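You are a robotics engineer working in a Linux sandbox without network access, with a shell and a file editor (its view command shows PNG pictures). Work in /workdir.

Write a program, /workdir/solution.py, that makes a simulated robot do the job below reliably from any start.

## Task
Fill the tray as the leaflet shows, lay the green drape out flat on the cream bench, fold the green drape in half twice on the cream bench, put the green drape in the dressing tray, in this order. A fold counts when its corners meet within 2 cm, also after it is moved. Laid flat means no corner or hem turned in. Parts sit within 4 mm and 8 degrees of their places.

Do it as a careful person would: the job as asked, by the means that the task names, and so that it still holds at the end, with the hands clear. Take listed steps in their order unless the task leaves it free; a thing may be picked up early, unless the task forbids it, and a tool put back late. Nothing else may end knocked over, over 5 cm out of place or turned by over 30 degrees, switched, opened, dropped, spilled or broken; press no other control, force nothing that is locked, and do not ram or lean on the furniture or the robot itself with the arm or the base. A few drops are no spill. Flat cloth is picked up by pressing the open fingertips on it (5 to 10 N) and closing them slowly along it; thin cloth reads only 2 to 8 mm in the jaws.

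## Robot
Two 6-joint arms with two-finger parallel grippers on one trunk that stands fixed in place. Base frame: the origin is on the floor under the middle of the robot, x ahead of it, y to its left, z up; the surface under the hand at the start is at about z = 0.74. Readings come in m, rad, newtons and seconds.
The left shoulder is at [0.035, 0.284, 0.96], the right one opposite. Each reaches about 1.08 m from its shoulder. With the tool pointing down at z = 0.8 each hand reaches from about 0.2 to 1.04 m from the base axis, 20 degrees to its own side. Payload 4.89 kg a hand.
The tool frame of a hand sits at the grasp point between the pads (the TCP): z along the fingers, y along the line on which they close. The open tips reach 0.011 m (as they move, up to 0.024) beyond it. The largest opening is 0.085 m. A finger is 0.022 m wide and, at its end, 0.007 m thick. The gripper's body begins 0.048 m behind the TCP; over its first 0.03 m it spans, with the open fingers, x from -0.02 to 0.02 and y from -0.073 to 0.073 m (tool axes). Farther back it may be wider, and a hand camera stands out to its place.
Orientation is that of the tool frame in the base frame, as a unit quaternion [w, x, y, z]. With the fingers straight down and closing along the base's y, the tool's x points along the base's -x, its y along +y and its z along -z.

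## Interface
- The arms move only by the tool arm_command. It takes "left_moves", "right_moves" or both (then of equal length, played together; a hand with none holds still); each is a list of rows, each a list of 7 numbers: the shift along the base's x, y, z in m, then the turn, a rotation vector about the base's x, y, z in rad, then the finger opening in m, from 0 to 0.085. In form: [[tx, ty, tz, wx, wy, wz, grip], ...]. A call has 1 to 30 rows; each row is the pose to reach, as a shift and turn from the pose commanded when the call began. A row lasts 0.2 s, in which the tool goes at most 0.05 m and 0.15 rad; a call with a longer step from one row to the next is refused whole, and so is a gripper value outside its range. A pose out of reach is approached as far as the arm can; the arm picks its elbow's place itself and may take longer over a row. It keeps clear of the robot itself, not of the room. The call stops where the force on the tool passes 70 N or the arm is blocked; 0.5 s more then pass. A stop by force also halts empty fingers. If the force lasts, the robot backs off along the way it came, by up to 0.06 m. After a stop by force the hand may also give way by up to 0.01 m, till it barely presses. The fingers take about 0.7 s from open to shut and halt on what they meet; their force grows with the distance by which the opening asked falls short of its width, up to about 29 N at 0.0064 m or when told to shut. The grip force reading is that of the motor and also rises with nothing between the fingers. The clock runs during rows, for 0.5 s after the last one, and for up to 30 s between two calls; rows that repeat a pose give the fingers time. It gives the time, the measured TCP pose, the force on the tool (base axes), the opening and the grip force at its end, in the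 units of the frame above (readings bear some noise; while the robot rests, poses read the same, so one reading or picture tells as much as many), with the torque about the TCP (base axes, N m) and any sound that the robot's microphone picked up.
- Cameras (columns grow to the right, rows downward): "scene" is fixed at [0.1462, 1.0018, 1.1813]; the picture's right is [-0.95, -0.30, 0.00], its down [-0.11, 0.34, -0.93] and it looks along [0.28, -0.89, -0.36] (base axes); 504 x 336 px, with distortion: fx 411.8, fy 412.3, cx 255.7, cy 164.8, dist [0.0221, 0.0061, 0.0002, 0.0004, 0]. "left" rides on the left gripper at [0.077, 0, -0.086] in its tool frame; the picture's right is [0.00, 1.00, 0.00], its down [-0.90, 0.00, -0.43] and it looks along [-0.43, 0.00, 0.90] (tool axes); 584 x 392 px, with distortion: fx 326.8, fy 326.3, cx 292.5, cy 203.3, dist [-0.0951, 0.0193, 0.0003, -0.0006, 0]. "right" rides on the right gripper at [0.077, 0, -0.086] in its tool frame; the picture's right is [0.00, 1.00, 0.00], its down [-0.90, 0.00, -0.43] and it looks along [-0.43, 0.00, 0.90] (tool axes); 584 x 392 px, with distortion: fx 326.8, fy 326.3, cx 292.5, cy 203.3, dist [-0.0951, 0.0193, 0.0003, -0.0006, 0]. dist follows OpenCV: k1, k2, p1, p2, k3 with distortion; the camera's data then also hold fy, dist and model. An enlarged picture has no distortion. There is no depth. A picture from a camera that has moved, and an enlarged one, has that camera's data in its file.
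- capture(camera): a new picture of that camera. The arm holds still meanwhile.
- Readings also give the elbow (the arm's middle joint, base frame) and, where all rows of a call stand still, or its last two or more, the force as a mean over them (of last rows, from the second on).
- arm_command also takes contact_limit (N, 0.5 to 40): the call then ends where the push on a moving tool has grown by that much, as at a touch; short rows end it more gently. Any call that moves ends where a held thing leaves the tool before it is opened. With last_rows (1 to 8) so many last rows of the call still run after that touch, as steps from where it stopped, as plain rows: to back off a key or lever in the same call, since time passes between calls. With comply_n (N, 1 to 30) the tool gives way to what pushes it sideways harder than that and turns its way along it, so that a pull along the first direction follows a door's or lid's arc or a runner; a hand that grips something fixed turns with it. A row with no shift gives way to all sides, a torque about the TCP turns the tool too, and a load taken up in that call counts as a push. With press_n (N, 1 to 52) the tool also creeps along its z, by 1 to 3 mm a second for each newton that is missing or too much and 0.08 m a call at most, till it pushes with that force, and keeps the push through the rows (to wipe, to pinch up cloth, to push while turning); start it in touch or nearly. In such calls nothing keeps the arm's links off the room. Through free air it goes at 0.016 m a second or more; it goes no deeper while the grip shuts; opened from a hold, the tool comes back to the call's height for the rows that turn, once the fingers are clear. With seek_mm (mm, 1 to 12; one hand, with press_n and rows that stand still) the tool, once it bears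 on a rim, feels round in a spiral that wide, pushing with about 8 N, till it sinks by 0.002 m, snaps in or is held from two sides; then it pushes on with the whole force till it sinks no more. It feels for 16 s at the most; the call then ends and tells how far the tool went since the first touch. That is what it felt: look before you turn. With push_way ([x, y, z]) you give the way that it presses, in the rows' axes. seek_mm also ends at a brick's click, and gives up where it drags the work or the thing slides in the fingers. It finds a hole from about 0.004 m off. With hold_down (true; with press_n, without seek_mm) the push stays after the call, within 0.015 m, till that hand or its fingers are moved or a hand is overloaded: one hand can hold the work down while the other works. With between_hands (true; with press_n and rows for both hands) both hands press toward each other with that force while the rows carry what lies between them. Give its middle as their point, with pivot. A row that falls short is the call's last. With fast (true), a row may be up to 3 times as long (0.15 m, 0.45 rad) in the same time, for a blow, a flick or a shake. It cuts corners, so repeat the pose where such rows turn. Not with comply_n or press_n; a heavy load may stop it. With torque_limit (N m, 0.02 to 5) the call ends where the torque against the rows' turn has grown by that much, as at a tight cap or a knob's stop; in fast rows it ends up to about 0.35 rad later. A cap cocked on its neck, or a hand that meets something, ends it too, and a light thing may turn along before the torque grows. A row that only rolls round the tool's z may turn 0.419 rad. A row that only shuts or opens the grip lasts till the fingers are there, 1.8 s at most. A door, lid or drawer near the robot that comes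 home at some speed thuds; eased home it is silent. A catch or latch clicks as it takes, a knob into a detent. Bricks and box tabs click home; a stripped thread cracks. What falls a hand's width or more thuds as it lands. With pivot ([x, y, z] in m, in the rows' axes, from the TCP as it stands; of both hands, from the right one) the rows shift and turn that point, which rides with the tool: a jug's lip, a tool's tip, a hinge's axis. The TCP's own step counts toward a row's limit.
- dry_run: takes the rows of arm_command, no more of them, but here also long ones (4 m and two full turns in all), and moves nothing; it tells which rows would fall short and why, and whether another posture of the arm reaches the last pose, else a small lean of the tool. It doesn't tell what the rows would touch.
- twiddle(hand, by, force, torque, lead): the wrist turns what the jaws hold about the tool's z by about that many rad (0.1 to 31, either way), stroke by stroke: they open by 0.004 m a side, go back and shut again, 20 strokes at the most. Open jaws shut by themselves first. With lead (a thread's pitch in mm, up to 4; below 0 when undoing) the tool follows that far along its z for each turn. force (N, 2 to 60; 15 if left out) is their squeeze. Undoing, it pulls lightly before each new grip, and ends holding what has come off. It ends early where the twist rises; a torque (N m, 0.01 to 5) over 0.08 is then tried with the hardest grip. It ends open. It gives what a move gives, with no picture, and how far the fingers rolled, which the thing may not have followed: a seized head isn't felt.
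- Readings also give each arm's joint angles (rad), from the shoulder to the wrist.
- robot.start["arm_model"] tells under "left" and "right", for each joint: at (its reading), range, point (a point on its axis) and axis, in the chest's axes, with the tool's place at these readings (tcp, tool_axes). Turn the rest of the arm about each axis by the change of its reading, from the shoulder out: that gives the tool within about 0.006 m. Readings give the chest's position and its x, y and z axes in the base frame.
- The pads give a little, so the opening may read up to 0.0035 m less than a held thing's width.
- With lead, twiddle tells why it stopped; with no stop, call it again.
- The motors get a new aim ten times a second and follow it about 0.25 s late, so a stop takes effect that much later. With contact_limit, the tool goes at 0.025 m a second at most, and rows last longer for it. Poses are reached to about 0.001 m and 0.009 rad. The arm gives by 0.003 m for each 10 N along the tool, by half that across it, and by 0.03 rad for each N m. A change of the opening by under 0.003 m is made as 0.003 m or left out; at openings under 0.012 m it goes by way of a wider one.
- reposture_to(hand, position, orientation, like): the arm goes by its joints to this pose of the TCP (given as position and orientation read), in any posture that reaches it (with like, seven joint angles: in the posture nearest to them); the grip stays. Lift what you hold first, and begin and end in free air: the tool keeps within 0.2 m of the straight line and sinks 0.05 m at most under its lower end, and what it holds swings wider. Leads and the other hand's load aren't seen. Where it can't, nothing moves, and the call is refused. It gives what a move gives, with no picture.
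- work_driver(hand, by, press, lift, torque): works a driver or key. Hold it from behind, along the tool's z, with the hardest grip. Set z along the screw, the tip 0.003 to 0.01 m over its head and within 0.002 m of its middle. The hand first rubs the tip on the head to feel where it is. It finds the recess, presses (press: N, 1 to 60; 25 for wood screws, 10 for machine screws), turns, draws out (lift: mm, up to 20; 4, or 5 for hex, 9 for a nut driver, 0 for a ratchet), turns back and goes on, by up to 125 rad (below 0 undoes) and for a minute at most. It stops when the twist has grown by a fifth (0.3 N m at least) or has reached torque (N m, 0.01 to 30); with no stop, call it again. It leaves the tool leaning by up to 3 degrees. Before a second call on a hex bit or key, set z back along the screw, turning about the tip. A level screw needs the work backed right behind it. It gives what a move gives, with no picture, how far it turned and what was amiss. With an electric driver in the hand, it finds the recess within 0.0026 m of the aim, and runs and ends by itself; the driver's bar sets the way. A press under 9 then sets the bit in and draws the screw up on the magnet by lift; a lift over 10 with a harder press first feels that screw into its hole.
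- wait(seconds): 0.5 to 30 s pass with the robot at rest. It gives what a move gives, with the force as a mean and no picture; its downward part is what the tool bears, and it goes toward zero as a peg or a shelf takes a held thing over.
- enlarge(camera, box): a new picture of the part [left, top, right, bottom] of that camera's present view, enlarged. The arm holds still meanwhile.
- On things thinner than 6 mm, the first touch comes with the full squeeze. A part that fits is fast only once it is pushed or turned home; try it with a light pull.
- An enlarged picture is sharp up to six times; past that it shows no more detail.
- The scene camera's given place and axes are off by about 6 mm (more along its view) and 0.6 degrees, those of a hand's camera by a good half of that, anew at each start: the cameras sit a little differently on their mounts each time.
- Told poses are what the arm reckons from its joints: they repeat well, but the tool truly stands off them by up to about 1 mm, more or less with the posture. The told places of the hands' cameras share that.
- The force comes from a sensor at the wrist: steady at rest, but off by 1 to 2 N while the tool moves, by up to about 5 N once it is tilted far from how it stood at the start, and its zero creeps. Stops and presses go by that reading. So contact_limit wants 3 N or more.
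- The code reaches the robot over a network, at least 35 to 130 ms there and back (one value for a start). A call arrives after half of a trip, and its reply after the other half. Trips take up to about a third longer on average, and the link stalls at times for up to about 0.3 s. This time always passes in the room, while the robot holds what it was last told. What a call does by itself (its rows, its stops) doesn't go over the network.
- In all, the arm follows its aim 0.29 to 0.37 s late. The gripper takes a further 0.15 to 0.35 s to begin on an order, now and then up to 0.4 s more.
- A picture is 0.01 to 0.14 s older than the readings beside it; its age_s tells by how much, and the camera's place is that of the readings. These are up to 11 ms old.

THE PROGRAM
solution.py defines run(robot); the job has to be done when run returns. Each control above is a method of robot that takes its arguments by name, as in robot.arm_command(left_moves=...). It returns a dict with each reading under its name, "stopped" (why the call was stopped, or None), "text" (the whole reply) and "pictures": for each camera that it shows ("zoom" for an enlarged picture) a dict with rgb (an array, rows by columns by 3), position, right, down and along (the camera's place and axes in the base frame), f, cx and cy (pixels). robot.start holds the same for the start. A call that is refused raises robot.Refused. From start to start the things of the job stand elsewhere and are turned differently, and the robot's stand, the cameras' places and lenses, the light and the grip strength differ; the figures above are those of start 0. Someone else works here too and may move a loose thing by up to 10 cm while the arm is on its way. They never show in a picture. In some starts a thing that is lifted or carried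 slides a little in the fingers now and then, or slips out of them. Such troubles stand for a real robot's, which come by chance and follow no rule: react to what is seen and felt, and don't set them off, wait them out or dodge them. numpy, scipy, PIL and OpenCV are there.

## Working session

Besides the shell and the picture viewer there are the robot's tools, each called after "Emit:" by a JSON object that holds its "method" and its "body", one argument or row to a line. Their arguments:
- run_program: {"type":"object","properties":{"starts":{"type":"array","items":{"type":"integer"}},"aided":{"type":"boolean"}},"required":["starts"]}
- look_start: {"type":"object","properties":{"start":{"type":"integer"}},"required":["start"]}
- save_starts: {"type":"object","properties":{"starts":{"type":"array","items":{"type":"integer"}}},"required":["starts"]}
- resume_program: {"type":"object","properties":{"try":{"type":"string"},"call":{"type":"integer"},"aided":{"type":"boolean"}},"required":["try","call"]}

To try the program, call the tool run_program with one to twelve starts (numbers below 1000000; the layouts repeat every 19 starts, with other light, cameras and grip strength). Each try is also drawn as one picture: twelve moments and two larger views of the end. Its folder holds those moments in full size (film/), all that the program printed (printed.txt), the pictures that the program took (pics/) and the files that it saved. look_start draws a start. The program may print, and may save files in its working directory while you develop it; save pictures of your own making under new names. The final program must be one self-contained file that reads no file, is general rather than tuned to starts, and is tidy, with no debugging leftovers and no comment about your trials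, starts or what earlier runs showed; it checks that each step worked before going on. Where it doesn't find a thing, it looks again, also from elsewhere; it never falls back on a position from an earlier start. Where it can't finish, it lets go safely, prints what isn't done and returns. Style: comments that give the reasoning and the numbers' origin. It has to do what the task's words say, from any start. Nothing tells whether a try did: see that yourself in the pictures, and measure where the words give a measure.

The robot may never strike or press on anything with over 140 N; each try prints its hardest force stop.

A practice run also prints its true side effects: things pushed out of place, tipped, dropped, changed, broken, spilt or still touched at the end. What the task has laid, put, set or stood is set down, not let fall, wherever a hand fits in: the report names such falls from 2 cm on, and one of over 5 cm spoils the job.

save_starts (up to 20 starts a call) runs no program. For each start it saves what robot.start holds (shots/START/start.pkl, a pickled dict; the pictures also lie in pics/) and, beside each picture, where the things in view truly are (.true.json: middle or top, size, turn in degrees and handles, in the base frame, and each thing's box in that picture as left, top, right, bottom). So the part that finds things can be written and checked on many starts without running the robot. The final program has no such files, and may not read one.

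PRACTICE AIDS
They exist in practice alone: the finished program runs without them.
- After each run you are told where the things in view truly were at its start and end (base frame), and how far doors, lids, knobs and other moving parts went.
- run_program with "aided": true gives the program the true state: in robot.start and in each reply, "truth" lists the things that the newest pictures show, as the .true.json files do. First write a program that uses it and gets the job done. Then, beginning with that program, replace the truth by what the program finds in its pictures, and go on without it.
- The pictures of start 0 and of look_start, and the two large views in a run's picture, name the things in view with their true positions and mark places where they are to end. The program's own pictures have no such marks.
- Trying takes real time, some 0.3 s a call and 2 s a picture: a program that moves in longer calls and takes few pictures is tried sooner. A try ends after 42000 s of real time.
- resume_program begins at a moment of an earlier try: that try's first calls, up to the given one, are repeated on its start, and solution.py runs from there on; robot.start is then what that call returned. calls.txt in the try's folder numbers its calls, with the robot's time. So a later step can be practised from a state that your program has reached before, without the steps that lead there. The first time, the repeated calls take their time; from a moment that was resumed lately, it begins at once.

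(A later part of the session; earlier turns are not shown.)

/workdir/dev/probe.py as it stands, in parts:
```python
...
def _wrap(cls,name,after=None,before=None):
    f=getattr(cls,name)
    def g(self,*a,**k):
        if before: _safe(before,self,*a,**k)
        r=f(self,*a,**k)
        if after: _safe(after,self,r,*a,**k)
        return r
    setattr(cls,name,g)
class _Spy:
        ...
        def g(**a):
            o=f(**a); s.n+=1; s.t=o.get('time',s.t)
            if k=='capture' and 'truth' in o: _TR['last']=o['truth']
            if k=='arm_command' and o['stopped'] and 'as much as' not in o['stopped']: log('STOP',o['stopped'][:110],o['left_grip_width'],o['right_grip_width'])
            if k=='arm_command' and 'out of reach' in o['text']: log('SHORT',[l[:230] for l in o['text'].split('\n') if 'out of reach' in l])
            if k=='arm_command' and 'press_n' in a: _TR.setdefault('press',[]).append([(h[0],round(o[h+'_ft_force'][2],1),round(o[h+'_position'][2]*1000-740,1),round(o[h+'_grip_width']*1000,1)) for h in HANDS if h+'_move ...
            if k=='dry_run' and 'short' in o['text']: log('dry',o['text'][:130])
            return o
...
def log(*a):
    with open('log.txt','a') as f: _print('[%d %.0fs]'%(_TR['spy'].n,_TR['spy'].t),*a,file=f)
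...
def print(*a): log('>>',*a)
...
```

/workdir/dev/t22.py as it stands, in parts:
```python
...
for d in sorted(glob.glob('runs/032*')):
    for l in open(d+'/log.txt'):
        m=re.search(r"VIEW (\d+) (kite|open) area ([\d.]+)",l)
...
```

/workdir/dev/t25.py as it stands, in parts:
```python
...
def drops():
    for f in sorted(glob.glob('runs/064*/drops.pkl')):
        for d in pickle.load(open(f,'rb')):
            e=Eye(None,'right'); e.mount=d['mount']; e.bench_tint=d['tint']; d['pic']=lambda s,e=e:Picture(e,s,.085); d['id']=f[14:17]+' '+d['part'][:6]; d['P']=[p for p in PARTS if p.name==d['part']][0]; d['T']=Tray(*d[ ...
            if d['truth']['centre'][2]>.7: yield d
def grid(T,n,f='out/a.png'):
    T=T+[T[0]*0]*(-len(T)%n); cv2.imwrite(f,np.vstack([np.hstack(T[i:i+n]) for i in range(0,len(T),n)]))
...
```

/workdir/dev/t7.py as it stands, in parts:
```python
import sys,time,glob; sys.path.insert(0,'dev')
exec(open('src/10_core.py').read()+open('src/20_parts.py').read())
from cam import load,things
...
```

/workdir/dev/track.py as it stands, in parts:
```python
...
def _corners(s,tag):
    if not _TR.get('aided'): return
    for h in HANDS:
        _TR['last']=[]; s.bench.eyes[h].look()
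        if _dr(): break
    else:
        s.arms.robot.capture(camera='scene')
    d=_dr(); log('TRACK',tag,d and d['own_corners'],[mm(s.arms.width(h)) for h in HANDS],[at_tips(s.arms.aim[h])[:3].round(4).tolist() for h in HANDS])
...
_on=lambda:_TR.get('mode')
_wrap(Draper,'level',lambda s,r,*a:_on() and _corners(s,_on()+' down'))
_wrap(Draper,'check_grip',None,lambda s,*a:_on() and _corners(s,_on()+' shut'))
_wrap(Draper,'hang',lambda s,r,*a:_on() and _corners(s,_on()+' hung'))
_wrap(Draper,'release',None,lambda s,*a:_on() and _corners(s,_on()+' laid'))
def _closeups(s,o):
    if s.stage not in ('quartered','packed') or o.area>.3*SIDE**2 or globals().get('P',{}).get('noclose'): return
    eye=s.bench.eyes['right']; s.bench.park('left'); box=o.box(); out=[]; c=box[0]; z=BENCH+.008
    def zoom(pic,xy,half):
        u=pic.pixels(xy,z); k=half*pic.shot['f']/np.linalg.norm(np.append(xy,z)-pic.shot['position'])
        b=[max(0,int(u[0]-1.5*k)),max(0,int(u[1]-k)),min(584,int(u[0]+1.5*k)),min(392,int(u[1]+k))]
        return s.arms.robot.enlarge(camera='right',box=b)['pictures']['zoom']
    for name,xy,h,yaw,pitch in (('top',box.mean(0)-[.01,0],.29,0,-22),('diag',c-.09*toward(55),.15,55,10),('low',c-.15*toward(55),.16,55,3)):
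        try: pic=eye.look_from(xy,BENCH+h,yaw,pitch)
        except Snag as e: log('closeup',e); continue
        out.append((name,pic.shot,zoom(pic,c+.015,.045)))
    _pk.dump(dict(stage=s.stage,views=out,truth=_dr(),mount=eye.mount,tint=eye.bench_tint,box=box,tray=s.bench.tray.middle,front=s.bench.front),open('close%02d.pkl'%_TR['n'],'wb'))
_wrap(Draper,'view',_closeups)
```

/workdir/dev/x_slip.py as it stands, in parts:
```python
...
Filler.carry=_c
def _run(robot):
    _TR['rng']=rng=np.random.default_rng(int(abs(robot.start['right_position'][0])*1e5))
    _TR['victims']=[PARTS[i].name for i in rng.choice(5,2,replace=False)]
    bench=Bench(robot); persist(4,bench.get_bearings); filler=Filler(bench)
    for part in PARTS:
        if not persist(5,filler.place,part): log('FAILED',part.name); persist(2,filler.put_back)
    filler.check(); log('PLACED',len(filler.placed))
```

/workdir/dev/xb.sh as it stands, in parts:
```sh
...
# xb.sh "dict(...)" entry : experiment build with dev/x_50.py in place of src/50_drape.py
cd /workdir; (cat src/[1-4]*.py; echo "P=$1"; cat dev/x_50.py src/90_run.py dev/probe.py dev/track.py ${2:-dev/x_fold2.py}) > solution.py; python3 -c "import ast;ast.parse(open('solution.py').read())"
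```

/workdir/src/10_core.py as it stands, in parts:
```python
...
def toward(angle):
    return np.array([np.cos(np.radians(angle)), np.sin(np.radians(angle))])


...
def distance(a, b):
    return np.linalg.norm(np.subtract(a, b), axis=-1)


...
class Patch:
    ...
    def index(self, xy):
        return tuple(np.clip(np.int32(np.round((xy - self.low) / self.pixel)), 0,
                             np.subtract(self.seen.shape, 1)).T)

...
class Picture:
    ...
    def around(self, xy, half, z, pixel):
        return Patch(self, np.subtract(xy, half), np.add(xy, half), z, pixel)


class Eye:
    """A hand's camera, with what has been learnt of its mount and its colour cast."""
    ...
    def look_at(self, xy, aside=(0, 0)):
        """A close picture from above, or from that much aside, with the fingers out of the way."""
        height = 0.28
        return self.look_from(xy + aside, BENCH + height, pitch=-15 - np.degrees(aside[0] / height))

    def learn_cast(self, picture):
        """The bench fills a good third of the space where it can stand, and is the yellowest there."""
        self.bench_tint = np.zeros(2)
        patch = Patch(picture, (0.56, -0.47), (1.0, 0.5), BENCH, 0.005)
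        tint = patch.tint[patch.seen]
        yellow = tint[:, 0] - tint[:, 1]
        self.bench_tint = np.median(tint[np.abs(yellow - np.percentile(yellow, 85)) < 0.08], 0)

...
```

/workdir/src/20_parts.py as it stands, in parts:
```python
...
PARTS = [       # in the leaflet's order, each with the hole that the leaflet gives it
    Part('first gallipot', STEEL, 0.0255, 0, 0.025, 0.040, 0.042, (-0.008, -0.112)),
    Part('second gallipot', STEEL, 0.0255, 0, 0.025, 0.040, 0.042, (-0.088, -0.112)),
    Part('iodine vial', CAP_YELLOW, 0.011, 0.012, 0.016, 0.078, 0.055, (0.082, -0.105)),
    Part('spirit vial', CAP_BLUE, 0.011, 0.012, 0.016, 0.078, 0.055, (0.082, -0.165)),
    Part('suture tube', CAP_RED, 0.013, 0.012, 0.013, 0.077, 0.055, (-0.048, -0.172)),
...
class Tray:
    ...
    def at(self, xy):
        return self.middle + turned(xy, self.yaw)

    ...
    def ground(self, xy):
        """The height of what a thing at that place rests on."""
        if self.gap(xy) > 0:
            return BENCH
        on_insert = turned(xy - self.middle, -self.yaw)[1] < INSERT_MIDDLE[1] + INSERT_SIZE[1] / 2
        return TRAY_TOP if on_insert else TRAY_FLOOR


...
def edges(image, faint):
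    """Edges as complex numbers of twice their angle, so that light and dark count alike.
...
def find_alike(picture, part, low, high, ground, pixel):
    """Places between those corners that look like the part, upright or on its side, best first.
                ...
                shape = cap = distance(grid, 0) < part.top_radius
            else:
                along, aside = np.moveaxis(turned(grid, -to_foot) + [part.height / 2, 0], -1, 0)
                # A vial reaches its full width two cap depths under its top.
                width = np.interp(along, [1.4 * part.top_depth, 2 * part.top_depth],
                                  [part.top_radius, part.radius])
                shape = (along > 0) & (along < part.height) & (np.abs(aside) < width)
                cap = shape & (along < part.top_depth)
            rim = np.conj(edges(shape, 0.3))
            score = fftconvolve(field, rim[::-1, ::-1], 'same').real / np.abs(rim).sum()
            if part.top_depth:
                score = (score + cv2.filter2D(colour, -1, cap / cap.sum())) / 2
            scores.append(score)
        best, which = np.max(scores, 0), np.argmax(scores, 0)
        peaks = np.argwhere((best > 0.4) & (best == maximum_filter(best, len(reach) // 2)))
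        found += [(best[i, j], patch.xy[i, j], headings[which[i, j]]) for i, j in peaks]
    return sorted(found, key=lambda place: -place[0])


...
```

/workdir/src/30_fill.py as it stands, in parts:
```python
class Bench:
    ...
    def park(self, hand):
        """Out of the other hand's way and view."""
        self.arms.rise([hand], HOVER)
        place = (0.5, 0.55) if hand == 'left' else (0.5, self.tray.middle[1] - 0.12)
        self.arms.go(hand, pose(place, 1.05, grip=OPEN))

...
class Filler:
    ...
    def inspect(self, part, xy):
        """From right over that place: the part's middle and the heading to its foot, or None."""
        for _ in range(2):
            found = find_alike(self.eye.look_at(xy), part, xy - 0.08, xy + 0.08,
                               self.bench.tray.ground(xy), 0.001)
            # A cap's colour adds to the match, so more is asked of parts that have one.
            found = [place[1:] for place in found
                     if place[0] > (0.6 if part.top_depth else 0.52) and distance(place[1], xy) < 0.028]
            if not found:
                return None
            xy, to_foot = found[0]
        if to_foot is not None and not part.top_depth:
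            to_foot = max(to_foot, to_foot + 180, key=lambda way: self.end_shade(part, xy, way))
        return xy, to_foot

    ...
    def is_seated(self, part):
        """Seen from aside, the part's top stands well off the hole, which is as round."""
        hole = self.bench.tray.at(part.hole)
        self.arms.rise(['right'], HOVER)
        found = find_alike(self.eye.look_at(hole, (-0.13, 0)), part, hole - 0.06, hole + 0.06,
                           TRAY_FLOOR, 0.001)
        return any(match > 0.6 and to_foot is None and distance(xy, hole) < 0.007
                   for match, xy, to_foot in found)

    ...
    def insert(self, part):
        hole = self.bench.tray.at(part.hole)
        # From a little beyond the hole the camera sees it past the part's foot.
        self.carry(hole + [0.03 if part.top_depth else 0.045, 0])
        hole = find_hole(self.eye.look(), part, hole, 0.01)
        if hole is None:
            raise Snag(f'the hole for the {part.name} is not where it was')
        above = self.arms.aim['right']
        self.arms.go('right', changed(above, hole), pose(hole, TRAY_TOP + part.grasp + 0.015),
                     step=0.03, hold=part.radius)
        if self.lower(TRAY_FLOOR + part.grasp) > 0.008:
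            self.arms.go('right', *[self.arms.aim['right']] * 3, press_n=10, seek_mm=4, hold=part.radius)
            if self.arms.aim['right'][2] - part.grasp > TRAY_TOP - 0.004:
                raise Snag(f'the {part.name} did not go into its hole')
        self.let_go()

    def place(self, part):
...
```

View /workdir/out/m.png

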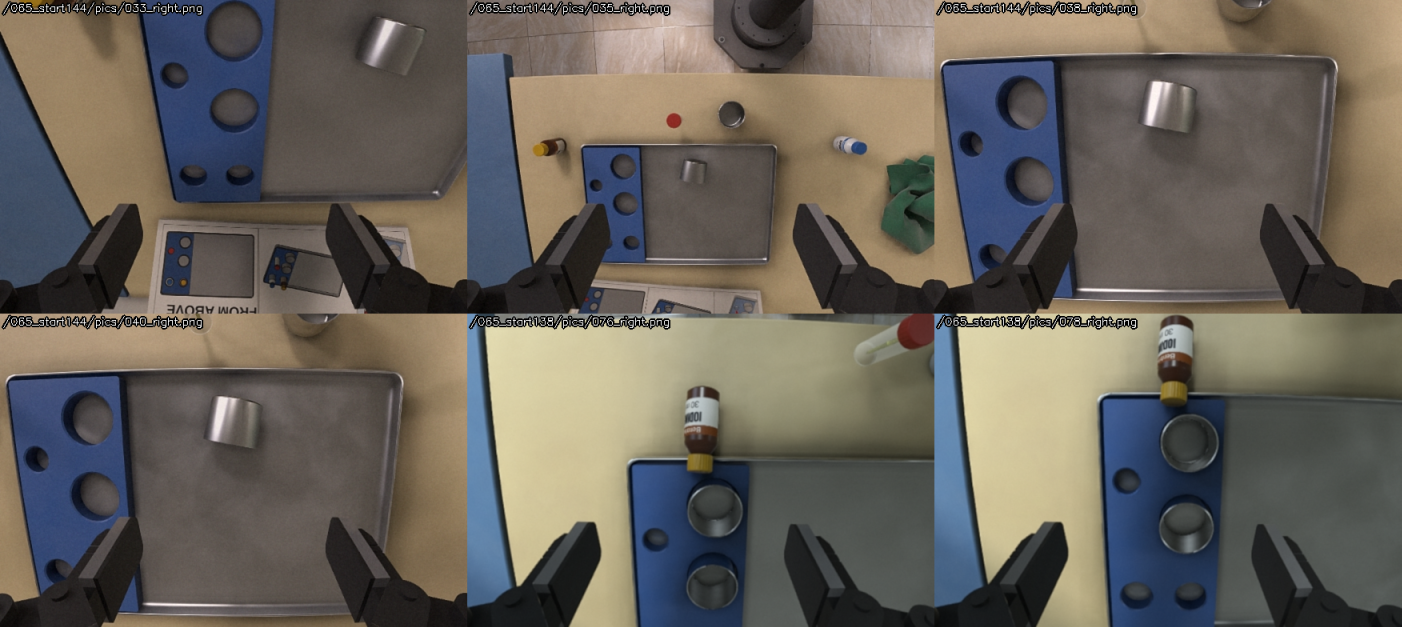

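```bash
cd /workdir; cat dev/t25.py | head -20; cat runs/065_start144/pics/038_right.json | head -c 900; echo; cat dev/t26.py
```

```text
exec(''.join(open('src/'+f).read() for f in ('10_core.py','20_parts.py')))
import glob,pickle
def drops():
    for f in sorted(glob.glob('runs/064*/drops.pkl')):
        for d in pickle.load(open(f,'rb')):
            e=Eye(None,'right'); e.mount=d['mount']; e.bench_tint=d['tint']; d['pic']=lambda s,e=e:Picture(e,s,.085); d['id']=f[14:17]+' '+d['part'][:6]; d['P']=[p for p in PARTS if p.name==d['part']][0]; d['T']=Tray(*d['tray'])
            if d['truth']['centre'][2]>.7: yield d
def grid(T,n,f='out/a.png'):
    T=T+[T[0]*0]*(-len(T)%n); cv2.imwrite(f,np.vstack([np.hstack(T[i:i+n]) for i in range(0,len(T),n)]))
if __name__=='__main__':
  T=[];U=[]
  for d in drops():
    c=d['truth']['centre']; im=d['pic'](d['views'][0]).around(c[:2],.07,c[2],.0007).rgb[::-1,::-1,::-1].astype(np.uint8).copy()[:200,:200]
    cv2.putText(im,'%s t%d y%d'%(d['id'],d['truth']['tilt'],d['truth']['yaw']),(2,12),0,.42,(0,0,255)); T.append(im)
    if 'pot' in d['part'] and d['truth']['tilt']>45:
        for v in (d['views'][1:]+d['views'][:1]*5)[:5]:
            p=d['pic'](v); u,w=p.pixels(np.array(c[:2]),c[2]).astype(int); U.append(cv2.resize(v['rgb'][w-60:w+60,u-60:u+60,::-1],(180,180)))
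  grid(T,9); grid(U,10,'out/b.png')
{"position": [0.544, -0.2906, 1.0193], "right": [-0.0011, 1.0, -0.001], "down": [0.9832, 0.0012, 0.1824], "along": [0.1824, -0.0008, -0.9832], "f": 326.8, "cx": 292.5, "cy": 203.3, "fy": 326.3, "dist": [-0.0951, 0.0193, 0.0003, -0.0006, 0], "model": "radial", "age_s": 0.084}
exec(open('dev/t25.py').read().split("if __name__")[0])
import time
T=[]
for d in drops():
    c=np.array(d['truth']['centre']); tr=d['T']; P=d['P']; t0=time.time()
    F=find_stray(d['pic'](d['after']),P,(d['front']-.04,tr.middle[1]-.42),(d['front']+.42,tr.middle[1]+.6),BENCH,.002); t1=time.time()-t0
    rank=[i for i,f in enumerate(F) if distance(f[1],c[:2])<.025]
    g=tr.ground(c[:2]); pic=d['pic'](d['views'][0]); G=find_stray(pic,P,c[:2]-.08,c[:2]+.08,g,.001)
    f=lambda L:[(round(float(s),2),int(distance(xy,c[:2])*1000),h) for s,xy,h in L[:4]]
    print(d['id'],'tilt',d['truth']['tilt'],'rank',rank[:1],f(F),'| close',f(G)[:3],'%.1fs'%t1)
    p=pic.around(c[:2],.07,c[2],.0007); im=p.rgb[...,::-1].astype(np.uint8).copy()[:200,:200].copy()
    if G:
        s,xy,h=G[0]; q=lambda v:tuple(int(k) for k in p.index(v)[::-1]); cv2.circle(im,q(xy),3,(0,255,0),-1)
        if h is not None: cv2.line(im,q(xy),q(xy+toward(h)*P.height/2),(0,255,0),1)
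    im=im[::-1,::-1].copy(); cv2.putText(im,d['id']+(' %.2f'%G[0][0] if G else ''),(2,12),0,.42,(0,0,255)); T.append(im)
grid(T,9)
```

```bash
cd /workdir; python3 - <<'E'
p='src/20_parts.py'; s=open(p).read()
s=s.replace("""            rim = np.conj(edges(shape, 0.3))
            score = fftconvolve(field, rim[::-1, ::-1], 'same').real / np.abs(rim).sum()
""","""            rim = edges(shape, 0.3)
            rim /= np.abs(rim).sum()
            if to_foot is not None and not part.top_depth:
                # A lying pot looks nearly square, but its highlights run along its axis.
                rim = 0.7 * rim - 0.5 * np.exp(2j * np.radians(to_foot)) * shape / shape.sum()
            score = fftconvolve(field, np.conj(rim)[::-1, ::-1], 'same').real
""")
open(p,'w').write(s)
E
cat > dev/t28.py <<'E'
exec(open('dev/t25.py').read().split("if __name__")[0])
import re,json
def cases():
    for d in drops():
        yield d['id'],d['P'],d['pic'](d['views'][0]),np.array(d['truth']['centre']),d['truth']['tilt'],d['T']
    for r in sorted(glob.glob('runs/065*')):
        L=open(r+'/log.txt').read(); m=re.search(r'tray \[ *([-\d.]+) +([-\d.]+) *\] ([-\d.]+) front [\d.]+ mount \[(.*?)\] \[(.*?)\]',L)
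        tr=Tray(np.array([float(m[1]),float(m[2])]),float(m[3])); e=Eye(None,'right'); e.mount=np.r_[np.radians([float(v) for v in m[4].split()]),np.array(eval('['+m[5]+']'))/1000]
        def load(f):
            s=json.load(open(f)); s={k:np.array(v) if isinstance(v,list) else v for k,v in s.items()}; s['rgb']=cv2.imread(f[:-4]+'png')[...,::-1]; return Picture(e,s,.085)
        F=sorted(glob.glob(r+'/pics/*_right.json'))[1:]; e.learn_cast(load(F[0])); seen=[]
        for m in re.finditer(r'inspect (.*?) \[([-\d.]+), ([-\d.]+)\].*\((\[[-\d., ]+\]), (\d+)\)\n',L):
            c=np.array(eval(m[4]))/1000; xy=np.array([float(m[2]),float(m[3])])/1000
            if distance(xy,c[:2])>.02 or any(distance(c,q)<.012 for q in seen): continue
            seen.append(c); f=min(F,key=lambda f:distance(json.load(open(f))['position'],np.r_[xy,1.02]))
            yield r[-3:]+' '+m[1][:6],[p for p in PARTS if p.name==m[1]][0],load(f),c,int(m[5]),tr
T=[]
for id,P,pic,c,tilt,tr in cases():
    G=find_alike(pic,P,c[:2]-.08,c[:2]+.08,tr.ground(c[:2]),.001)
    print(id,'tilt',tilt,[(round(float(s),2),int(distance(xy,c[:2])*1000),h) for s,xy,h in G[:4]])
    p=pic.around(c[:2],.07,c[2],.001); im=p.rgb[...,::-1].astype(np.uint8).copy()[:140,:140].copy()
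    G=[g for g in G if distance(g[1],c[:2])<.028]
    if G:
        s,xy,h=G[0]; q=lambda v:tuple(int(k) for k in p.index(v)[::-1]); cv2.circle(im,q(xy),3,(0,255,0),-1)
        if h is not None: cv2.line(im,q(xy),q(xy+toward(h)*P.height/2),(0,255,0),1)
    im=im[::-1,::-1].copy(); cv2.putText(im,id+(' %.2f'%G[0][0] if G else ''),(2,12),0,.42,(0,0,255)); T.append(im)
grid(T,10)
E
python3 dev/t28.py
```

```text
130 first  tilt 0 [(0.79, 2, None), (0.44, 1, 234)]
130 second tilt 152 [(0.5, 10, None), (0.47, 7, 96)]
130 spirit tilt 78 [(0.81, 0, 222), (0.62, 49, None), (0.6, 85, 264), (0.6, 91, 180)]
130 suture tilt 89 [(0.77, 1, 270), (0.54, 66, 84), (0.44, 28, None)]
131 first  tilt 0 [(0.87, 1, None), (0.44, 3, 30)]
131 second tilt 88 [(0.67, 3, 174), (0.58, 2, None)]
131 iodine tilt 90 [(0.64, 2, 114), (0.43, 24, None), (0.43, 64, 294)]
131 spirit tilt 74 [(0.76, 2, 180), (0.69, 49, 264), (0.66, 30, None), (0.61, 56, None)]
131 suture tilt 89 [(0.69, 1, 144), (0.43, 66, 324)]
132 first  tilt 0 [(0.77, 2, None), (0.44, 41, 180)]
132 second tilt 0 [(0.87, 0, None), (0.45, 3, 36)]
132 iodine tilt 90 [(0.8, 0, 108), (0.6, 66, 288), (0.46, 25, None)]
133 first  tilt 0 [(0.76, 3, None)]
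133 second tilt 88 [(0.73, 50, None), (0.65, 7, 354), (0.57, 7, None), (0.42, 40, 0)]
133 iodine tilt 90 [(0.73, 1, 276), (0.48, 65, 90), (0.42, 23, None)]
133 spirit tilt 89 [(0.77, 1, 96), (0.63, 62, 96), (0.59, 60, 210), (0.59, 61, None)]
133 suture tilt 89 [(0.69, 1, 108), (0.48, 64, 288)]
134 first  tilt 24 [(0.67, 11, None)]
134 second tilt 0 [(0.74, 3, None), (0.47, 61, None)]
134 iodine tilt 90 [(0.78, 0, 192), (0.54, 64, 12), (0.53, 22, None)]
134 spirit tilt 90 [(0.83, 1, 186), (0.57, 65, 6), (0.56, 25, None)]
134 suture tilt 89 [(0.79, 1, 138), (0.49, 66, 324), (0.46, 61, None), (0.44, 35, None)]
135 first  tilt 0 [(0.83, 1, None), (0.43, 1, 42)]
135 second tilt 88 [(0.63, 2, 132), (0.62, 4, None)]
135 iodine tilt 90 [(0.69, 3, 300), (0.45, 18, None), (0.41, 65, 120)]
135 spirit tilt 117 [(0.83, 1, 258), (0.62, 55, 0), (0.61, 44, 90), (0.6, 61, 6)]
135 suture tilt 89 [(0.8, 1, 162), (0.52, 65, 348), (0.46, 33, None)]
136 first  tilt 0 [(0.77, 1, None), (0.41, 5, 234), (0.41, 43, 0)]
136 second tilt 89 [(0.46, 7, 180), (0.42, 68, 90), (0.42, 8, None)]
136 iodine tilt 90 [(0.7, 1, 120), (0.52, 65, 312)]
136 spirit tilt 65 [(0.86, 4, 240), (0.59, 62, None), (0.56, 71, 150), (0.56, 58, 60)]
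136 suture tilt 89 [(0.73, 1, 228), (0.59, 65, 48)]
137 first  tilt 88 [(0.59, 69, None), (0.58, 0, 24), (0.48, 5, None)]
137 second tilt 88 [(0.62, 1, 300), (0.49, 7, None), (0.43, 47, None), (0.4, 45, None)]
137 iodine tilt 90 [(0.77, 2, 210), (0.51, 27, None), (0.48, 63, 30)]
137 spirit tilt 117 [(0.82, 1, 282), (0.68, 29, 270), (0.57, 28, None), (0.56, 75, None)]
137 suture tilt 89 [(0.77, 2, 174), (0.62, 67, 0)]
138 iodine tilt 75 [(0.54, 0, 180), (0.43, 55, 72), (0.43, 48, 282)]
138 suture tilt 70 [(0.78, 1, 204), (0.57, 63, 6)]
138 suture tilt 0 [(0.96, 1, None), (0.58, 30, 180), (0.58, 20, 72)]
140 first  tilt 0 [(0.86, 1, None), (0.43, 2, 24)]
140 second tilt 88 [(0.59, 1, 354), (0.43, 5, None)]
141 first  tilt 89 [(0.67, 3, 156), (0.53, 5, None), (0.46, 81, None)]
141 iodine tilt 75 [(0.57, 0, 174), (0.55, 27, None), (0.47, 50, 282), (0.45, 52, 78)]
142 first  tilt 88 [(0.71, 58, None), (0.63, 7, 126), (0.51, 9, None), (0.44, 57, 90)]
142 second tilt 27 [(0.66, 10, None), (0.41, 10, 84)]
142 second tilt 88 [(0.61, 7, 120), (0.5, 69, None), (0.46, 4, None)]
144 first  tilt 88 [(0.68, 1, 348), (0.56, 5, None)]
144 first  tilt 88 [(0.66, 1, 0), (0.52, 3, None)]
144 spirit tilt 0 [(0.96, 1, None), (0.7, 27, 18), (0.59, 29, 132), (0.56, 27, 276)]
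147 first  tilt 88 [(0.68, 2, 6), (0.51, 8, None)]
147 suture tilt 89 [(0.67, 1, 276), (0.49, 66, 90)]
147 suture tilt 0 [(0.97, 0, None), (0.63, 26, 156), (0.62, 21, 306)]
```

View /workdir/out/a.png

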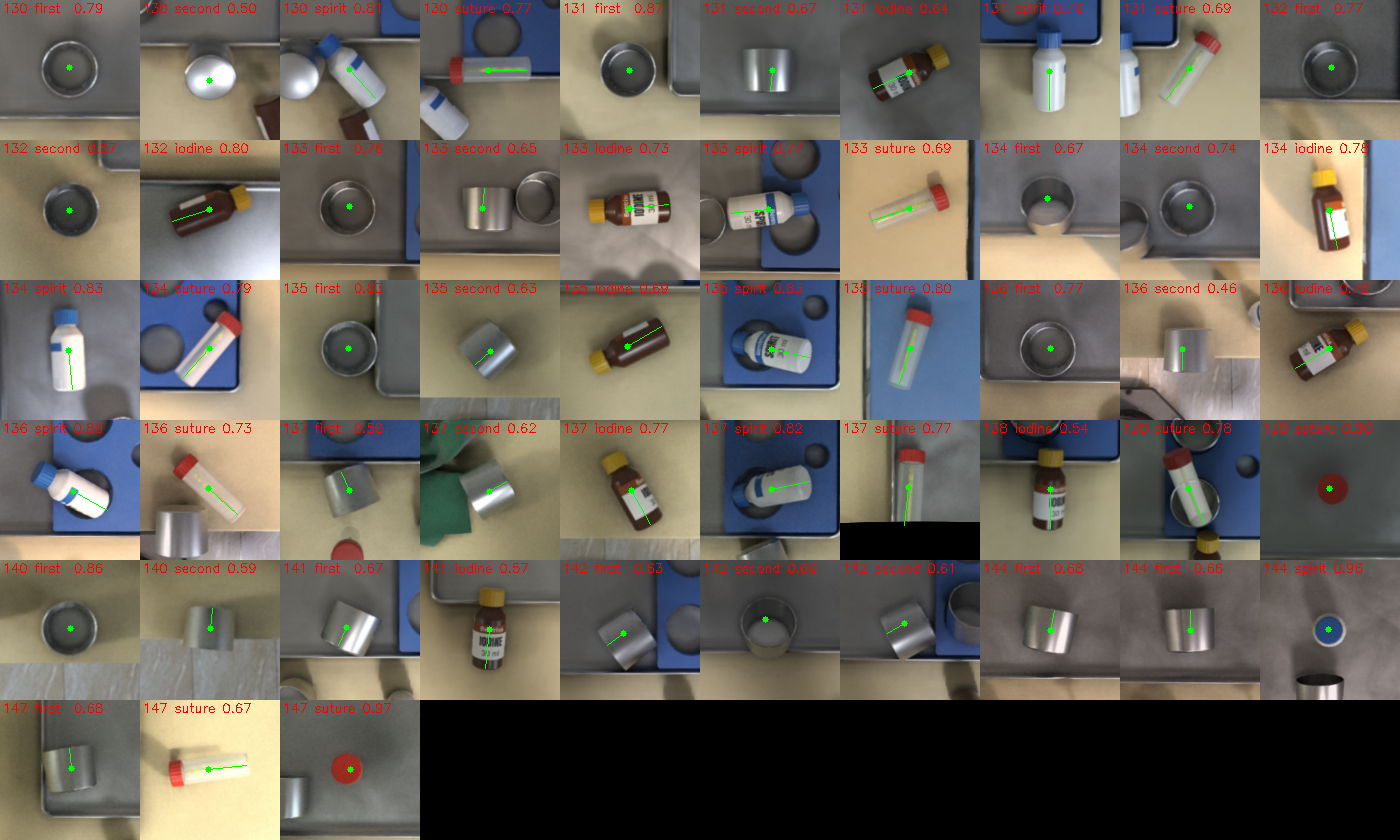

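```bash
cd /workdir; python3 - <<'E'
p='src/30_fill.py'; s=open(p).read()
s=s.replace("""            # A cap's colour adds to the match, so more is asked of parts that have one.
            found = [place[1:] for place in found
                     if place[0] > (0.6 if part.top_depth else 0.52) and distance(place[1], xy) < 0.028]
""","""            # A top seen from above matches well; a lying part may lean on something, and match less.
            found = [(middle, to_foot) for match, middle, to_foot in found
                     if match > (0.65 if to_foot is None else 0.5) and distance(middle, xy) < 0.035]
""")
s=s.replace("self.eye.look_at(hole, (-0.13, 0))","self.eye.look_at(hole, (-0.16, 0))")
s=s.replace("""        above = self.arms.aim['right']
""","""        self.bench.tray.middle = self.bench.tray.middle + hole - self.bench.tray.at(part.hole)
        above = self.arms.aim['right']
""")
open(p,'w').write(s)
p='dev/track.py'; s=open(p).read()
s=s.replace("    _pk.dump(dict(stage","    s.bench.park('right')\n    _pk.dump(dict(stage")
s=s.replace("_wrap(Draper,'level',lambda s,r,*a:_on() and _corners(s,_on()+' down'))\n","")
s=s.replace("_wrap(Draper,'check_grip',None,lambda s,*a:_on() and _corners(s,_on()+' shut'))\n","")
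s=s.replace("_wrap(Draper,'release',None,lambda s,*a:_on() and _corners(s,_on()+' laid'))\n","")
open(p,'w').write(s)
s=open('dev/x_slip.py').read()
open('dev/batchB.py','w').write(s[:s.index('def _run')]+'''
ROUNDS=26
def _a(s,r,robot):
    _TR['rng']=rng=np.random.default_rng(int(abs(robot.start['right_position'][0])*1e5))
    _TR['victims']=[PARTS[rng.choice([0,1,1,2,3])].name] if rng.random()<.7 else []
_wrap(Bench,'__init__',_a)
''')
E
dev/build.sh dev/probe.py dev/track.py dev/batchB.py
```

```text
(no output)
```

Emit:
{"method": "run_program", "body": {
  "starts": [148,149,150,151,152,153,154,155,156,157,158,159],
  "aided": true
}}

```text
start 148: the program ran to its end; ended at 746 s after 455 calls; force stops 0; side effects: none; picture: runs/066_start148/film.png
truly, at the start (base frame, m): steel gallipot middle [0.661, 0.134, 0.76], turned 99.0 degrees; steel gallipot middle [0.571, 0.036, 0.76], turned -15.0 degrees; small iodine vial middle [0.643, -0.364, 0.779], turned -12.0 degrees; small spirit vial middle [0.548, -0.232, 0.779], turned -40.0 degrees; capped suture tube middle [0.521, -0.031, 0.778], turned -88.0 degrees; green drape middle [0.714, 0.385, 0.759], its own corners [[0.682, 0.391, 0.741], [0.645, 0.272, 0.741], [0.753, 0.401, 0.741], [0.783, 0.532, 0.75]], 25% lying open; cream bench top [0.873, 0.121, 0.74], turned -90.0 degrees; dressing tray top [0.773, -0.064, 0.744], turned -90.0 degrees; dressing tray middle [0.773, -0.124, 0.751], turned -90.0 degrees
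truly, at the end (base frame, m): steel gallipot middle [0.764, -0.235, 0.764], turned 39.0 degrees; steel gallipot middle [0.685, -0.235, 0.764], turned -15.0 degrees; small iodine vial middle [0.913, -0.559, 0.756], turned -50.0 degrees; small spirit vial middle [0.854, -0.288, 0.783], turned -40.0 degrees; capped suture tube middle [0.726, -0.296, 0.782], turned -88.0 degrees; green drape middle [0.772, -0.06, 0.747], its own corners [[0.669, -0.144, 0.747], [0.67, -0.146, 0.746], [0.679, -0.156, 0.745], [0.685, -0.15, 0.763]], 27% lying open; cream bench top [0.873, 0.121, 0.74], turned -90.0 degrees; dressing tray top [0.773, -0.064, 0.744], turned -90.0 degrees; dressing tray middle [0.773, -0.124, 0.751], turned -90.0 degrees

start 149: the program ran to its end; ended at 1443 s after 737 calls; force stops 0; side effects: none; picture: runs/066_start149/film.png
truly, at the start (base frame, m): steel gallipot middle [0.604, 0.097, 0.76], turned 107.0 degrees; steel gallipot middle [0.539, -0.127, 0.76], turned 37.0 degrees; small iodine vial middle [0.591, -0.233, 0.779], turned 74.0 degrees; small spirit vial middle [0.592, -0.327, 0.779], turned 146.0 degrees; capped suture tube middle [0.558, -0.425, 0.778], turned 32.0 degrees; green drape middle [0.796, 0.28, 0.759], its own corners [[0.767, 0.298, 0.741], [0.683, 0.207, 0.741], [0.845, 0.278, 0.741], [0.877, 0.404, 0.741]], 25% lying open; cream bench top [0.873, 0.021, 0.74], turned -90.0 degrees; dressing tray top [0.773, -0.164, 0.744], turned -90.0 degrees; dressing tray middle [0.773, -0.224, 0.751], turned -90.0 degrees
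truly, at the end (base frame, m): steel gallipot middle [0.764, -0.335, 0.764], turned 107.0 degrees; steel gallipot middle [0.683, -0.336, 0.764], turned -52.0 degrees; small iodine vial middle [0.854, -0.328, 0.783], turned 44.0 degrees; small spirit vial middle [0.854, -0.389, 0.783], turned 146.0 degrees; capped suture tube middle [0.726, -0.396, 0.782], turned 32.0 degrees; green drape middle [0.798, 0.368, 0.752], its own corners [[0.789, 0.38, 0.741], [0.944, 0.588, 0.761], [0.808, 0.41, 0.741], [0.645, 0.166, 0.748]], 44% lying open; cream bench top [0.873, 0.021, 0.74], turned -90.0 degrees; dressing tray top [0.773, -0.164, 0.744], turned -90.0 degrees; dressing tray middle [0.773, -0.224, 0.751], turned -90.0 degrees

start 150: the program ran to its end; ended at 655 s after 383 calls; force stops 0; side effects: none; picture: runs/066_start150/film.png
truly, at the start (base frame, m): steel gallipot middle [0.552, 0.171, 0.76], turned -110.0 degrees; steel gallipot middle [0.459, -0.171, 0.76], turned 11.0 degrees; small iodine vial middle [0.475, 0.172, 0.779], turned -68.0 degrees; small spirit vial middle [0.5, -0.247, 0.779], turned 64.0 degrees; capped suture tube middle [0.483, -0.379, 0.778], turned -42.0 degrees; green drape middle [0.646, 0.365, 0.759], its own corners [[0.615, 0.372, 0.741], [0.579, 0.252, 0.742], [0.694, 0.397, 0.741], [0.658, 0.511, 0.741]], 24% lying open; cream bench top [0.773, 0.121, 0.74], turned -90.0 degrees; dressing tray top [0.673, -0.064, 0.744], turned -90.0 degrees; dressing tray middle [0.673, -0.124, 0.751], turned -90.0 degrees
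truly, at the end (base frame, m): steel gallipot middle [0.664, -0.235, 0.764], turned -56.0 degrees; steel gallipot middle [0.585, -0.235, 0.764], turned 41.0 degrees; small iodine vial middle [0.755, -0.229, 0.783], turned -68.0 degrees; small spirit vial middle [0.755, -0.289, 0.783], turned 64.0 degrees; capped suture tube middle [0.626, -0.295, 0.782], turned -42.0 degrees; green drape middle [0.671, -0.055, 0.747], its own corners [[0.57, -0.139, 0.745], [0.567, -0.139, 0.747], [0.565, -0.138, 0.748], [0.579, -0.146, 0.753]], 27% lying open; cream bench top [0.773, 0.121, 0.74], turned -90.0 degrees; dressing tray top [0.673, -0.064, 0.744], turned -90.0 degrees; dressing tray middle [0.673, -0.124, 0.751], turned -90.0 degrees

start 151: the program ran to its end; ended at 1432 s after 779 calls; force stops 1, the hardest at 97 N; side effects: none; picture: runs/066_start151/film.png
truly, at the start (base frame, m): steel gallipot middle [0.48, -0.016, 0.76], turned 55.0 degrees; steel gallipot middle [0.481, -0.232, 0.76], turned -99.0 degrees; small iodine vial middle [0.423, -0.435, 0.779], turned 113.0 degrees; small spirit vial middle [0.465, -0.313, 0.779], turned 127.0 degrees; capped suture tube middle [0.457, -0.531, 0.778], turned 26.0 degrees; green drape middle [0.729, 0.155, 0.757], its own corners [[0.701, 0.182, 0.741], [0.603, 0.114, 0.741], [0.78, 0.138, 0.741], [0.832, 0.289, 0.747]], 30% lying open; cream bench top [0.773, -0.079, 0.74], turned -90.0 degrees; dressing tray top [0.673, -0.264, 0.744], turned -90.0 degrees; dressing tray middle [0.673, -0.324, 0.751], turned -90.0 degrees
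truly, at the end (base frame, m): steel gallipot middle [0.663, -0.436, 0.764], turned 79.0 degrees; steel gallipot middle [0.585, -0.436, 0.764], turned -129.0 degrees; small iodine vial middle [0.755, -0.43, 0.783], turned 113.0 degrees; small spirit vial middle [0.756, -0.49, 0.783], turned 127.0 degrees; capped suture tube middle [0.625, -0.496, 0.782], turned 26.0 degrees; green drape middle [0.529, 0.144, 0.742], its own corners [[0.436, -0.056, 0.742], [0.441, 0.338, 0.742], [0.447, 0.346, 0.743], [0.439, -0.051, 0.741]], 51% lying open; cream bench top [0.773, -0.079, 0.74], turned -90.0 degrees; dressing tray top [0.673, -0.264, 0.744], turned -90.0 degrees; dressing tray middle [0.673, -0.324, 0.751], turned -90.0 degrees; folded teal scrub top middle [0.628, 0.756, 0.769], turned -89.0 degrees; folded teal scrub top middle [0.624, 0.746, 0.749], turned -91.0 degrees

start 152: the program ran to its end; ended at 561 s after 326 calls; force stops 0; side effects: none; picture: runs/066_start152/film.png
truly, at the start (base frame, m): steel gallipot middle [0.43, -0.166, 0.76], turned 42.0 degrees; steel gallipot middle [0.464, -0.307, 0.76], turned -86.0 degrees; small iodine vial middle [0.644, -0.008, 0.779], turned -84.0 degrees; small spirit vial middle [0.484, -0.41, 0.779], turned 13.0 degrees; capped suture tube middle [0.469, -0.565, 0.778], turned -139.0 degrees; green drape middle [0.643, 0.197, 0.761], its own corners [[0.613, 0.203, 0.741], [0.556, 0.103, 0.741], [0.687, 0.202, 0.741], [0.689, 0.344, 0.741]], 22% lying open; cream bench top [0.773, -0.079, 0.74], turned -90.0 degrees; dressing tray top [0.673, -0.264, 0.744], turned -90.0 degrees; dressing tray middle [0.673, -0.324, 0.751], turned -90.0 degrees; leaflet middle [0.931, -0.386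, 0.873], turned -88.0 degrees
truly, at the end (base frame, m): steel gallipot middle [0.585, -0.436, 0.764], turned 42.0 degrees; steel gallipot middle [0.664, -0.436, 0.764], turned -85.0 degrees; small iodine vial middle [0.755, -0.429, 0.783], turned -84.0 degrees; small spirit vial middle [0.754, -0.49, 0.783], turned 13.0 degrees; capped suture tube middle [0.626, -0.496, 0.782], turned -139.0 degrees; green drape middle [0.675, -0.257, 0.747], its own corners [[0.575, -0.344, 0.747], [0.585, -0.346, 0.751], [0.576, -0.346, 0.745], [0.573, -0.345, 0.746]], 26% lying open; cream bench top [0.773, -0.079, 0.74], turned -90.0 degrees; dressing tray top [0.673, -0.264, 0.744], turned -90.0 degrees; dressing tray middle [0.673, -0.324, 0.751], turned -90.0 degrees; folded teal scrub top middle [0.628, 0.756, 0.769], turned -89.0 degrees; folded teal scrub top middle [0.624, 0.746, 0.749], turned -91.0 degrees

start 153: the program ran to its end; ended at 1317 s after 743 calls; force stops 1, the hardest at 90 N; side effects: none; picture: runs/066_start153/film.png
truly, at the start (base frame, m): steel gallipot middle [0.472, -0.16, 0.76], turned 6.0 degrees; steel gallipot middle [0.632, -0.009, 0.76], turned 158.0 degrees; small iodine vial middle [0.533, -0.578, 0.779], turned 17.0 degrees; small spirit vial middle [0.481, -0.363, 0.779], turned 121.0 degrees; capped suture tube middle [0.463, -0.49, 0.778], turned -35.0 degrees; green drape middle [0.678, 0.186, 0.757], its own corners [[0.643, 0.194, 0.741], [0.578, 0.095, 0.741], [0.752, 0.19, 0.741], [0.732, 0.347, 0.741]], 30% lying open; cream bench top [0.773, -0.079, 0.74], turned -90.0 degrees; dressing tray top [0.673, -0.264, 0.744], turned -90.0 degrees; dressing tray middle [0.673, -0.324, 0.751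], turned -90.0 degrees; leaflet middle [0.988, -0.344, 0.873], turned -90.0 degrees
truly, at the end (base frame, m): steel gallipot middle [0.664, -0.437, 0.764], turned 5.0 degrees; steel gallipot middle [0.585, -0.437, 0.764], turned 153.0 degrees; small iodine vial middle [0.755, -0.429, 0.783], turned -13.0 degrees; small spirit vial middle [0.754, -0.491, 0.783], turned 120.0 degrees; capped suture tube middle [0.626, -0.497, 0.782], turned -35.0 degrees; green drape middle [0.708, 0.247, 0.749], its own corners [[0.841, 0.491, 0.761], [0.669, 0.267, 0.741], [0.596, 0.012, 0.754], [0.718, 0.239, 0.741]], 32% lying open; cream bench top [0.773, -0.079, 0.74], turned -90.0 degrees; dressing tray top [0.673, -0.264, 0.744], turned -90.0 degrees; dressing tray middle [0.673, -0.324, 0.751], turned -90.0 degrees; folded teal scrub top middle [0.628, 0.756, 0.769], turned -89.0 degrees; folded teal scrub top middle [0.624, 0.746, 0.749], turned -91.0 degrees

start 154: the program ran to its end; ended at 1273 s after 622 calls; force stops 0; side effects: none; picture: runs/066_start154/film.png
truly, at the start (base frame, m): steel gallipot middle [0.68, 0.095, 0.76], turned 127.0 degrees; steel gallipot middle [0.565, -0.074, 0.76], turned 168.0 degrees; small iodine vial middle [0.527, -0.28, 0.779], turned 64.0 degrees; small spirit vial middle [0.542, -0.404, 0.779], turned -23.0 degrees; capped suture tube middle [0.663, -0.488, 0.778], turned 147.0 degrees; green drape middle [0.737, 0.256, 0.76], its own corners [[0.711, 0.276, 0.741], [0.632, 0.181, 0.741], [0.799, 0.254, 0.743], [0.828, 0.37, 0.741]], 24% lying open; cream bench top [0.873, 0.021, 0.74], turned -90.0 degrees; dressing tray top [0.773, -0.164, 0.744], turned -90.0 degrees; dressing tray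 middle [0.773, -0.224, 0.751], turned -90.0 degrees
truly, at the end (base frame, m): steel gallipot middle [0.685, -0.336, 0.764], turned 128.0 degrees; steel gallipot middle [0.764, -0.336, 0.764], turned 173.0 degrees; small iodine vial middle [0.854, -0.329, 0.783], turned 63.0 degrees; small spirit vial middle [0.855, -0.39, 0.783], turned -25.0 degrees; capped suture tube middle [0.725, -0.397, 0.782], turned 85.0 degrees; green drape middle [0.777, -0.163, 0.748], its own corners [[0.686, -0.259, 0.746], [0.68, -0.256, 0.746], [0.68, -0.257, 0.748], [0.695, -0.261, 0.755]], 25% lying open; cream bench top [0.873, 0.021, 0.74], turned -90.0 degrees; dressing tray top [0.773, -0.164, 0.744], turned -90.0 degrees; dressing tray middle [0.773, -0.224, 0.751], turned -90.0 degrees

start 155: the program ran to its end; ended at 1317 s after 672 calls; force stops 1, the hardest at 85 N; side effects: none; picture: runs/066_start155/film.png
truly, at the start (base frame, m): steel gallipot middle [0.468, -0.236, 0.76], turned 76.0 degrees; steel gallipot middle [0.518, 0.091, 0.76], turned -18.0 degrees; small iodine vial middle [0.459, -0.097, 0.779], turned -156.0 degrees; small spirit vial middle [0.445, -0.309, 0.779], turned -91.0 degrees; capped suture tube middle [0.445, -0.388, 0.778], turned 128.0 degrees; green drape middle [0.756, 0.19, 0.758], its own corners [[0.719, 0.195, 0.741], [0.669, 0.096, 0.741], [0.821, 0.205, 0.744], [0.828, 0.335, 0.749]], 24% lying open; cream bench top [0.773, -0.029, 0.74], turned -90.0 degrees; dressing tray top [0.673, -0.214, 0.744], turned -90.0 degrees; dressing tray middle [0.673, -0.274, 0.751], turned -90.0 degrees
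truly, at the end (base frame, m): steel gallipot middle [0.584, -0.387, 0.764], turned 47.0 degrees; steel gallipot middle [0.663, -0.386, 0.764], turned -22.0 degrees; small iodine vial middle [0.755, -0.379, 0.783], turned -156.0 degrees; small spirit vial middle [0.754, -0.44, 0.783], turned -152.0 degrees; capped suture tube middle [0.625, -0.446, 0.782], turned 128.0 degrees; green drape middle [0.697, 0.265, 0.752], its own corners [[0.56, 0.143, 0.741], [0.756, 0.427, 0.748], [0.742, 0.064, 0.742], [0.766, 0.444, 0.741]], 30% lying open; cream bench top [0.773, -0.029, 0.74], turned -90.0 degrees; dressing tray top [0.673, -0.214, 0.744], turned -90.0 degrees; dressing tray middle [0.673, -0.274, 0.751], turned -90.0 degrees; folded teal scrub top middle [0.628, 0.806, 0.769], turned -89.0 degrees; folded teal scrub top middle [0.624, 0.796, 0.749], turned -91.0 degrees

start 156: the program ran to its end; ended at 747 s after 398 calls; force stops 0; side effects: none; picture: runs/066_start156/film.png
truly, at the start (base frame, m): steel gallipot middle [0.552, -0.019, 0.76], turned 27.0 degrees; steel gallipot middle [0.549, -0.13, 0.76], turned 39.0 degrees; small iodine vial middle [0.543, -0.228, 0.779], turned -91.0 degrees; small spirit vial middle [0.565, -0.431, 0.779], turned -17.0 degrees; capped suture tube middle [0.56, -0.342, 0.778], turned 144.0 degrees; green drape middle [0.774, 0.222, 0.759], its own corners [[0.735, 0.242, 0.741], [0.684, 0.124, 0.741], [0.834, 0.23, 0.741], [0.824, 0.37, 0.741]], 26% lying open; cream bench top [0.873, 0.021, 0.74], turned -90.0 degrees; dressing tray top [0.773, -0.164, 0.744], turned -90.0 degrees; dressing tray middle [0.773, -0.224, 0.751], turned -90.0 degrees; leaflet middle [1.053, -0.257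, 0.873], turned -97.0 degrees
truly, at the end (base frame, m): steel gallipot middle [0.686, -0.336, 0.764], turned -56.0 degrees; steel gallipot middle [0.764, -0.335, 0.764], turned 8.0 degrees; small iodine vial middle [0.855, -0.328, 0.783], turned -92.0 degrees; small spirit vial middle [0.856, -0.389, 0.783], turned -47.0 degrees; capped suture tube middle [0.726, -0.397, 0.782], turned 144.0 degrees; green drape middle [0.773, -0.16, 0.747], its own corners [[0.675, -0.245, 0.745], [0.676, -0.25, 0.75], [0.67, -0.244, 0.747], [0.67, -0.243, 0.746]], 26% lying open; cream bench top [0.873, 0.021, 0.74], turned -90.0 degrees; dressing tray top [0.773, -0.164, 0.744], turned -90.0 degrees; dressing tray middle [0.773, -0.224, 0.751], turned -90.0 degrees

start 157: the program ran to its end; ended at 1367 s after 736 calls; force stops 0; side effects: none; picture: runs/066_start157/film.png
truly, at the start (base frame, m): steel gallipot middle [0.686, 0.054, 0.76], turned 71.0 degrees; steel gallipot middle [0.778, 0.012, 0.76], turned -133.0 degrees; small iodine vial middle [0.606, -0.401, 0.779], turned -44.0 degrees; small spirit vial middle [0.585, -0.138, 0.779], turned 14.0 degrees; capped suture tube middle [0.58, -0.229, 0.778], turned -174.0 degrees; green drape middle [0.86, 0.192, 0.759], its own corners [[0.828, 0.191, 0.741], [0.78, 0.088, 0.741], [0.897, 0.2, 0.741], [0.899, 0.336, 0.741]], 24% lying open; dressing tray top [0.823, -0.214, 0.744], turned -90.0 degrees; dressing tray middle [0.823, -0.274, 0.751], turned -90.0 degrees
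truly, at the end (base frame, m): steel gallipot middle [0.815, -0.386, 0.764], turned 71.0 degrees; steel gallipot middle [0.737, -0.387, 0.764], turned -69.0 degrees; small iodine vial middle [0.904, -0.379, 0.783], turned -44.0 degrees; small spirit vial middle [0.905, -0.438, 0.783], turned -16.0 degrees; capped suture tube middle [0.775, -0.446, 0.782], turned -174.0 degrees; green drape middle [0.811, 0.076, 0.748], its own corners [[0.962, -0.057, 0.775], [0.613, 0.047, 0.744], [0.596, 0.081, 0.741], [0.955, -0.048, 0.757]], 38% lying open; cream bench top [0.923, -0.029, 0.74], turned -90.0 degrees; dressing tray top [0.823, -0.214, 0.744], turned -90.0 degrees; dressing tray middle [0.823, -0.274, 0.751], turned -90.0 degrees

start 158: the program ran to its end; ended at 668 s after 376 calls; force stops 0; side effects: none; picture: runs/066_start158/film.png
truly, at the start (base frame, m): steel gallipot middle [0.425, 0.161, 0.76], turned -1.0 degrees; steel gallipot middle [0.411, -0.149, 0.76], turned 3.0 degrees; small iodine vial middle [0.563, -0.436, 0.779], turned -26.0 degrees; small spirit vial middle [0.545, 0.09, 0.779], turned 99.0 degrees; capped suture tube middle [0.42, -0.409, 0.778], turned 87.0 degrees; green drape middle [0.671, 0.283, 0.76], its own corners [[0.646, 0.302, 0.741], [0.572, 0.205, 0.741], [0.724, 0.28, 0.741], [0.749, 0.397, 0.741]], 23% lying open; cream bench top [0.723, 0.071, 0.74], turned -90.0 degrees; dressing tray top [0.623, -0.114, 0.744], turned -90.0 degrees; dressing tray middle [0.623, -0.174, 0.751], turned -90.0 degrees
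truly, at the end (base frame, m): steel gallipot middle [0.534, -0.286, 0.764], turned -103.0 degrees; steel gallipot middle [0.614, -0.286, 0.764], turned 2.0 degrees; small iodine vial middle [0.704, -0.279, 0.783], turned -85.0 degrees; small spirit vial middle [0.704, -0.339, 0.783], turned 46.0 degrees; capped suture tube middle [0.574, -0.346, 0.782], turned 87.0 degrees; green drape middle [0.62, -0.108, 0.747], its own corners [[0.514, -0.189, 0.748], [0.513, -0.19, 0.745], [0.522, -0.194, 0.745], [0.519, -0.19, 0.75]], 26% lying open; cream bench top [0.723, 0.071, 0.74], turned -90.0 degrees; dressing tray top [0.623, -0.114, 0.744], turned -90.0 degrees; dressing tray middle [0.623, -0.174, 0.751], turned -90.0 degrees

start 159: the program ran to its end; ended at 983 s after 507 calls; force stops 0; side effects: none; picture: runs/066_start159/film.png
truly, at the start (base frame, m): steel gallipot middle [0.612, 0.103, 0.76], turned -48.0 degrees; steel gallipot middle [0.642, 0.018, 0.76], turned -84.0 degrees; small iodine vial middle [0.625, -0.15, 0.779], turned -102.0 degrees; small spirit vial middle [0.6, -0.312, 0.779], turned -147.0 degrees; capped suture tube middle [0.594, -0.23, 0.778], turned 150.0 degrees; green drape middle [0.828, 0.314, 0.758], its own corners [[0.8, 0.34, 0.741], [0.72, 0.244, 0.741], [0.877, 0.313, 0.741], [0.908, 0.449, 0.741]], 26% lying open; cream bench top [0.923, 0.071, 0.74], turned -90.0 degrees; dressing tray top [0.823, -0.114, 0.744], turned -90.0 degrees; dressing tray middle [0.823, -0.174, 0.751], turned -90.0 degrees
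truly, at the end (base frame, m): steel gallipot middle [0.732, -0.297, 0.764], turned -48.0 degrees; steel gallipot middle [0.811, -0.297, 0.764], turned -53.0 degrees; small iodine vial middle [0.902, -0.288, 0.783], turned -131.0 degrees; small spirit vial middle [0.903, -0.348, 0.783], turned 153.0 degrees; capped suture tube middle [0.773, -0.357, 0.782], turned 151.0 degrees; green drape middle [0.818, -0.125, 0.748], its own corners [[0.72, -0.215, 0.748], [0.723, -0.221, 0.747], [0.731, -0.218, 0.745], [0.737, -0.216, 0.764]], 25% lying open; cream bench top [0.923, 0.071, 0.74], turned -90.0 degrees; dressing tray top [0.818, -0.123, 0.744], turned -89.0 degrees; dressing tray middle [0.819, -0.183, 0.751], turned -89.0 degrees
```

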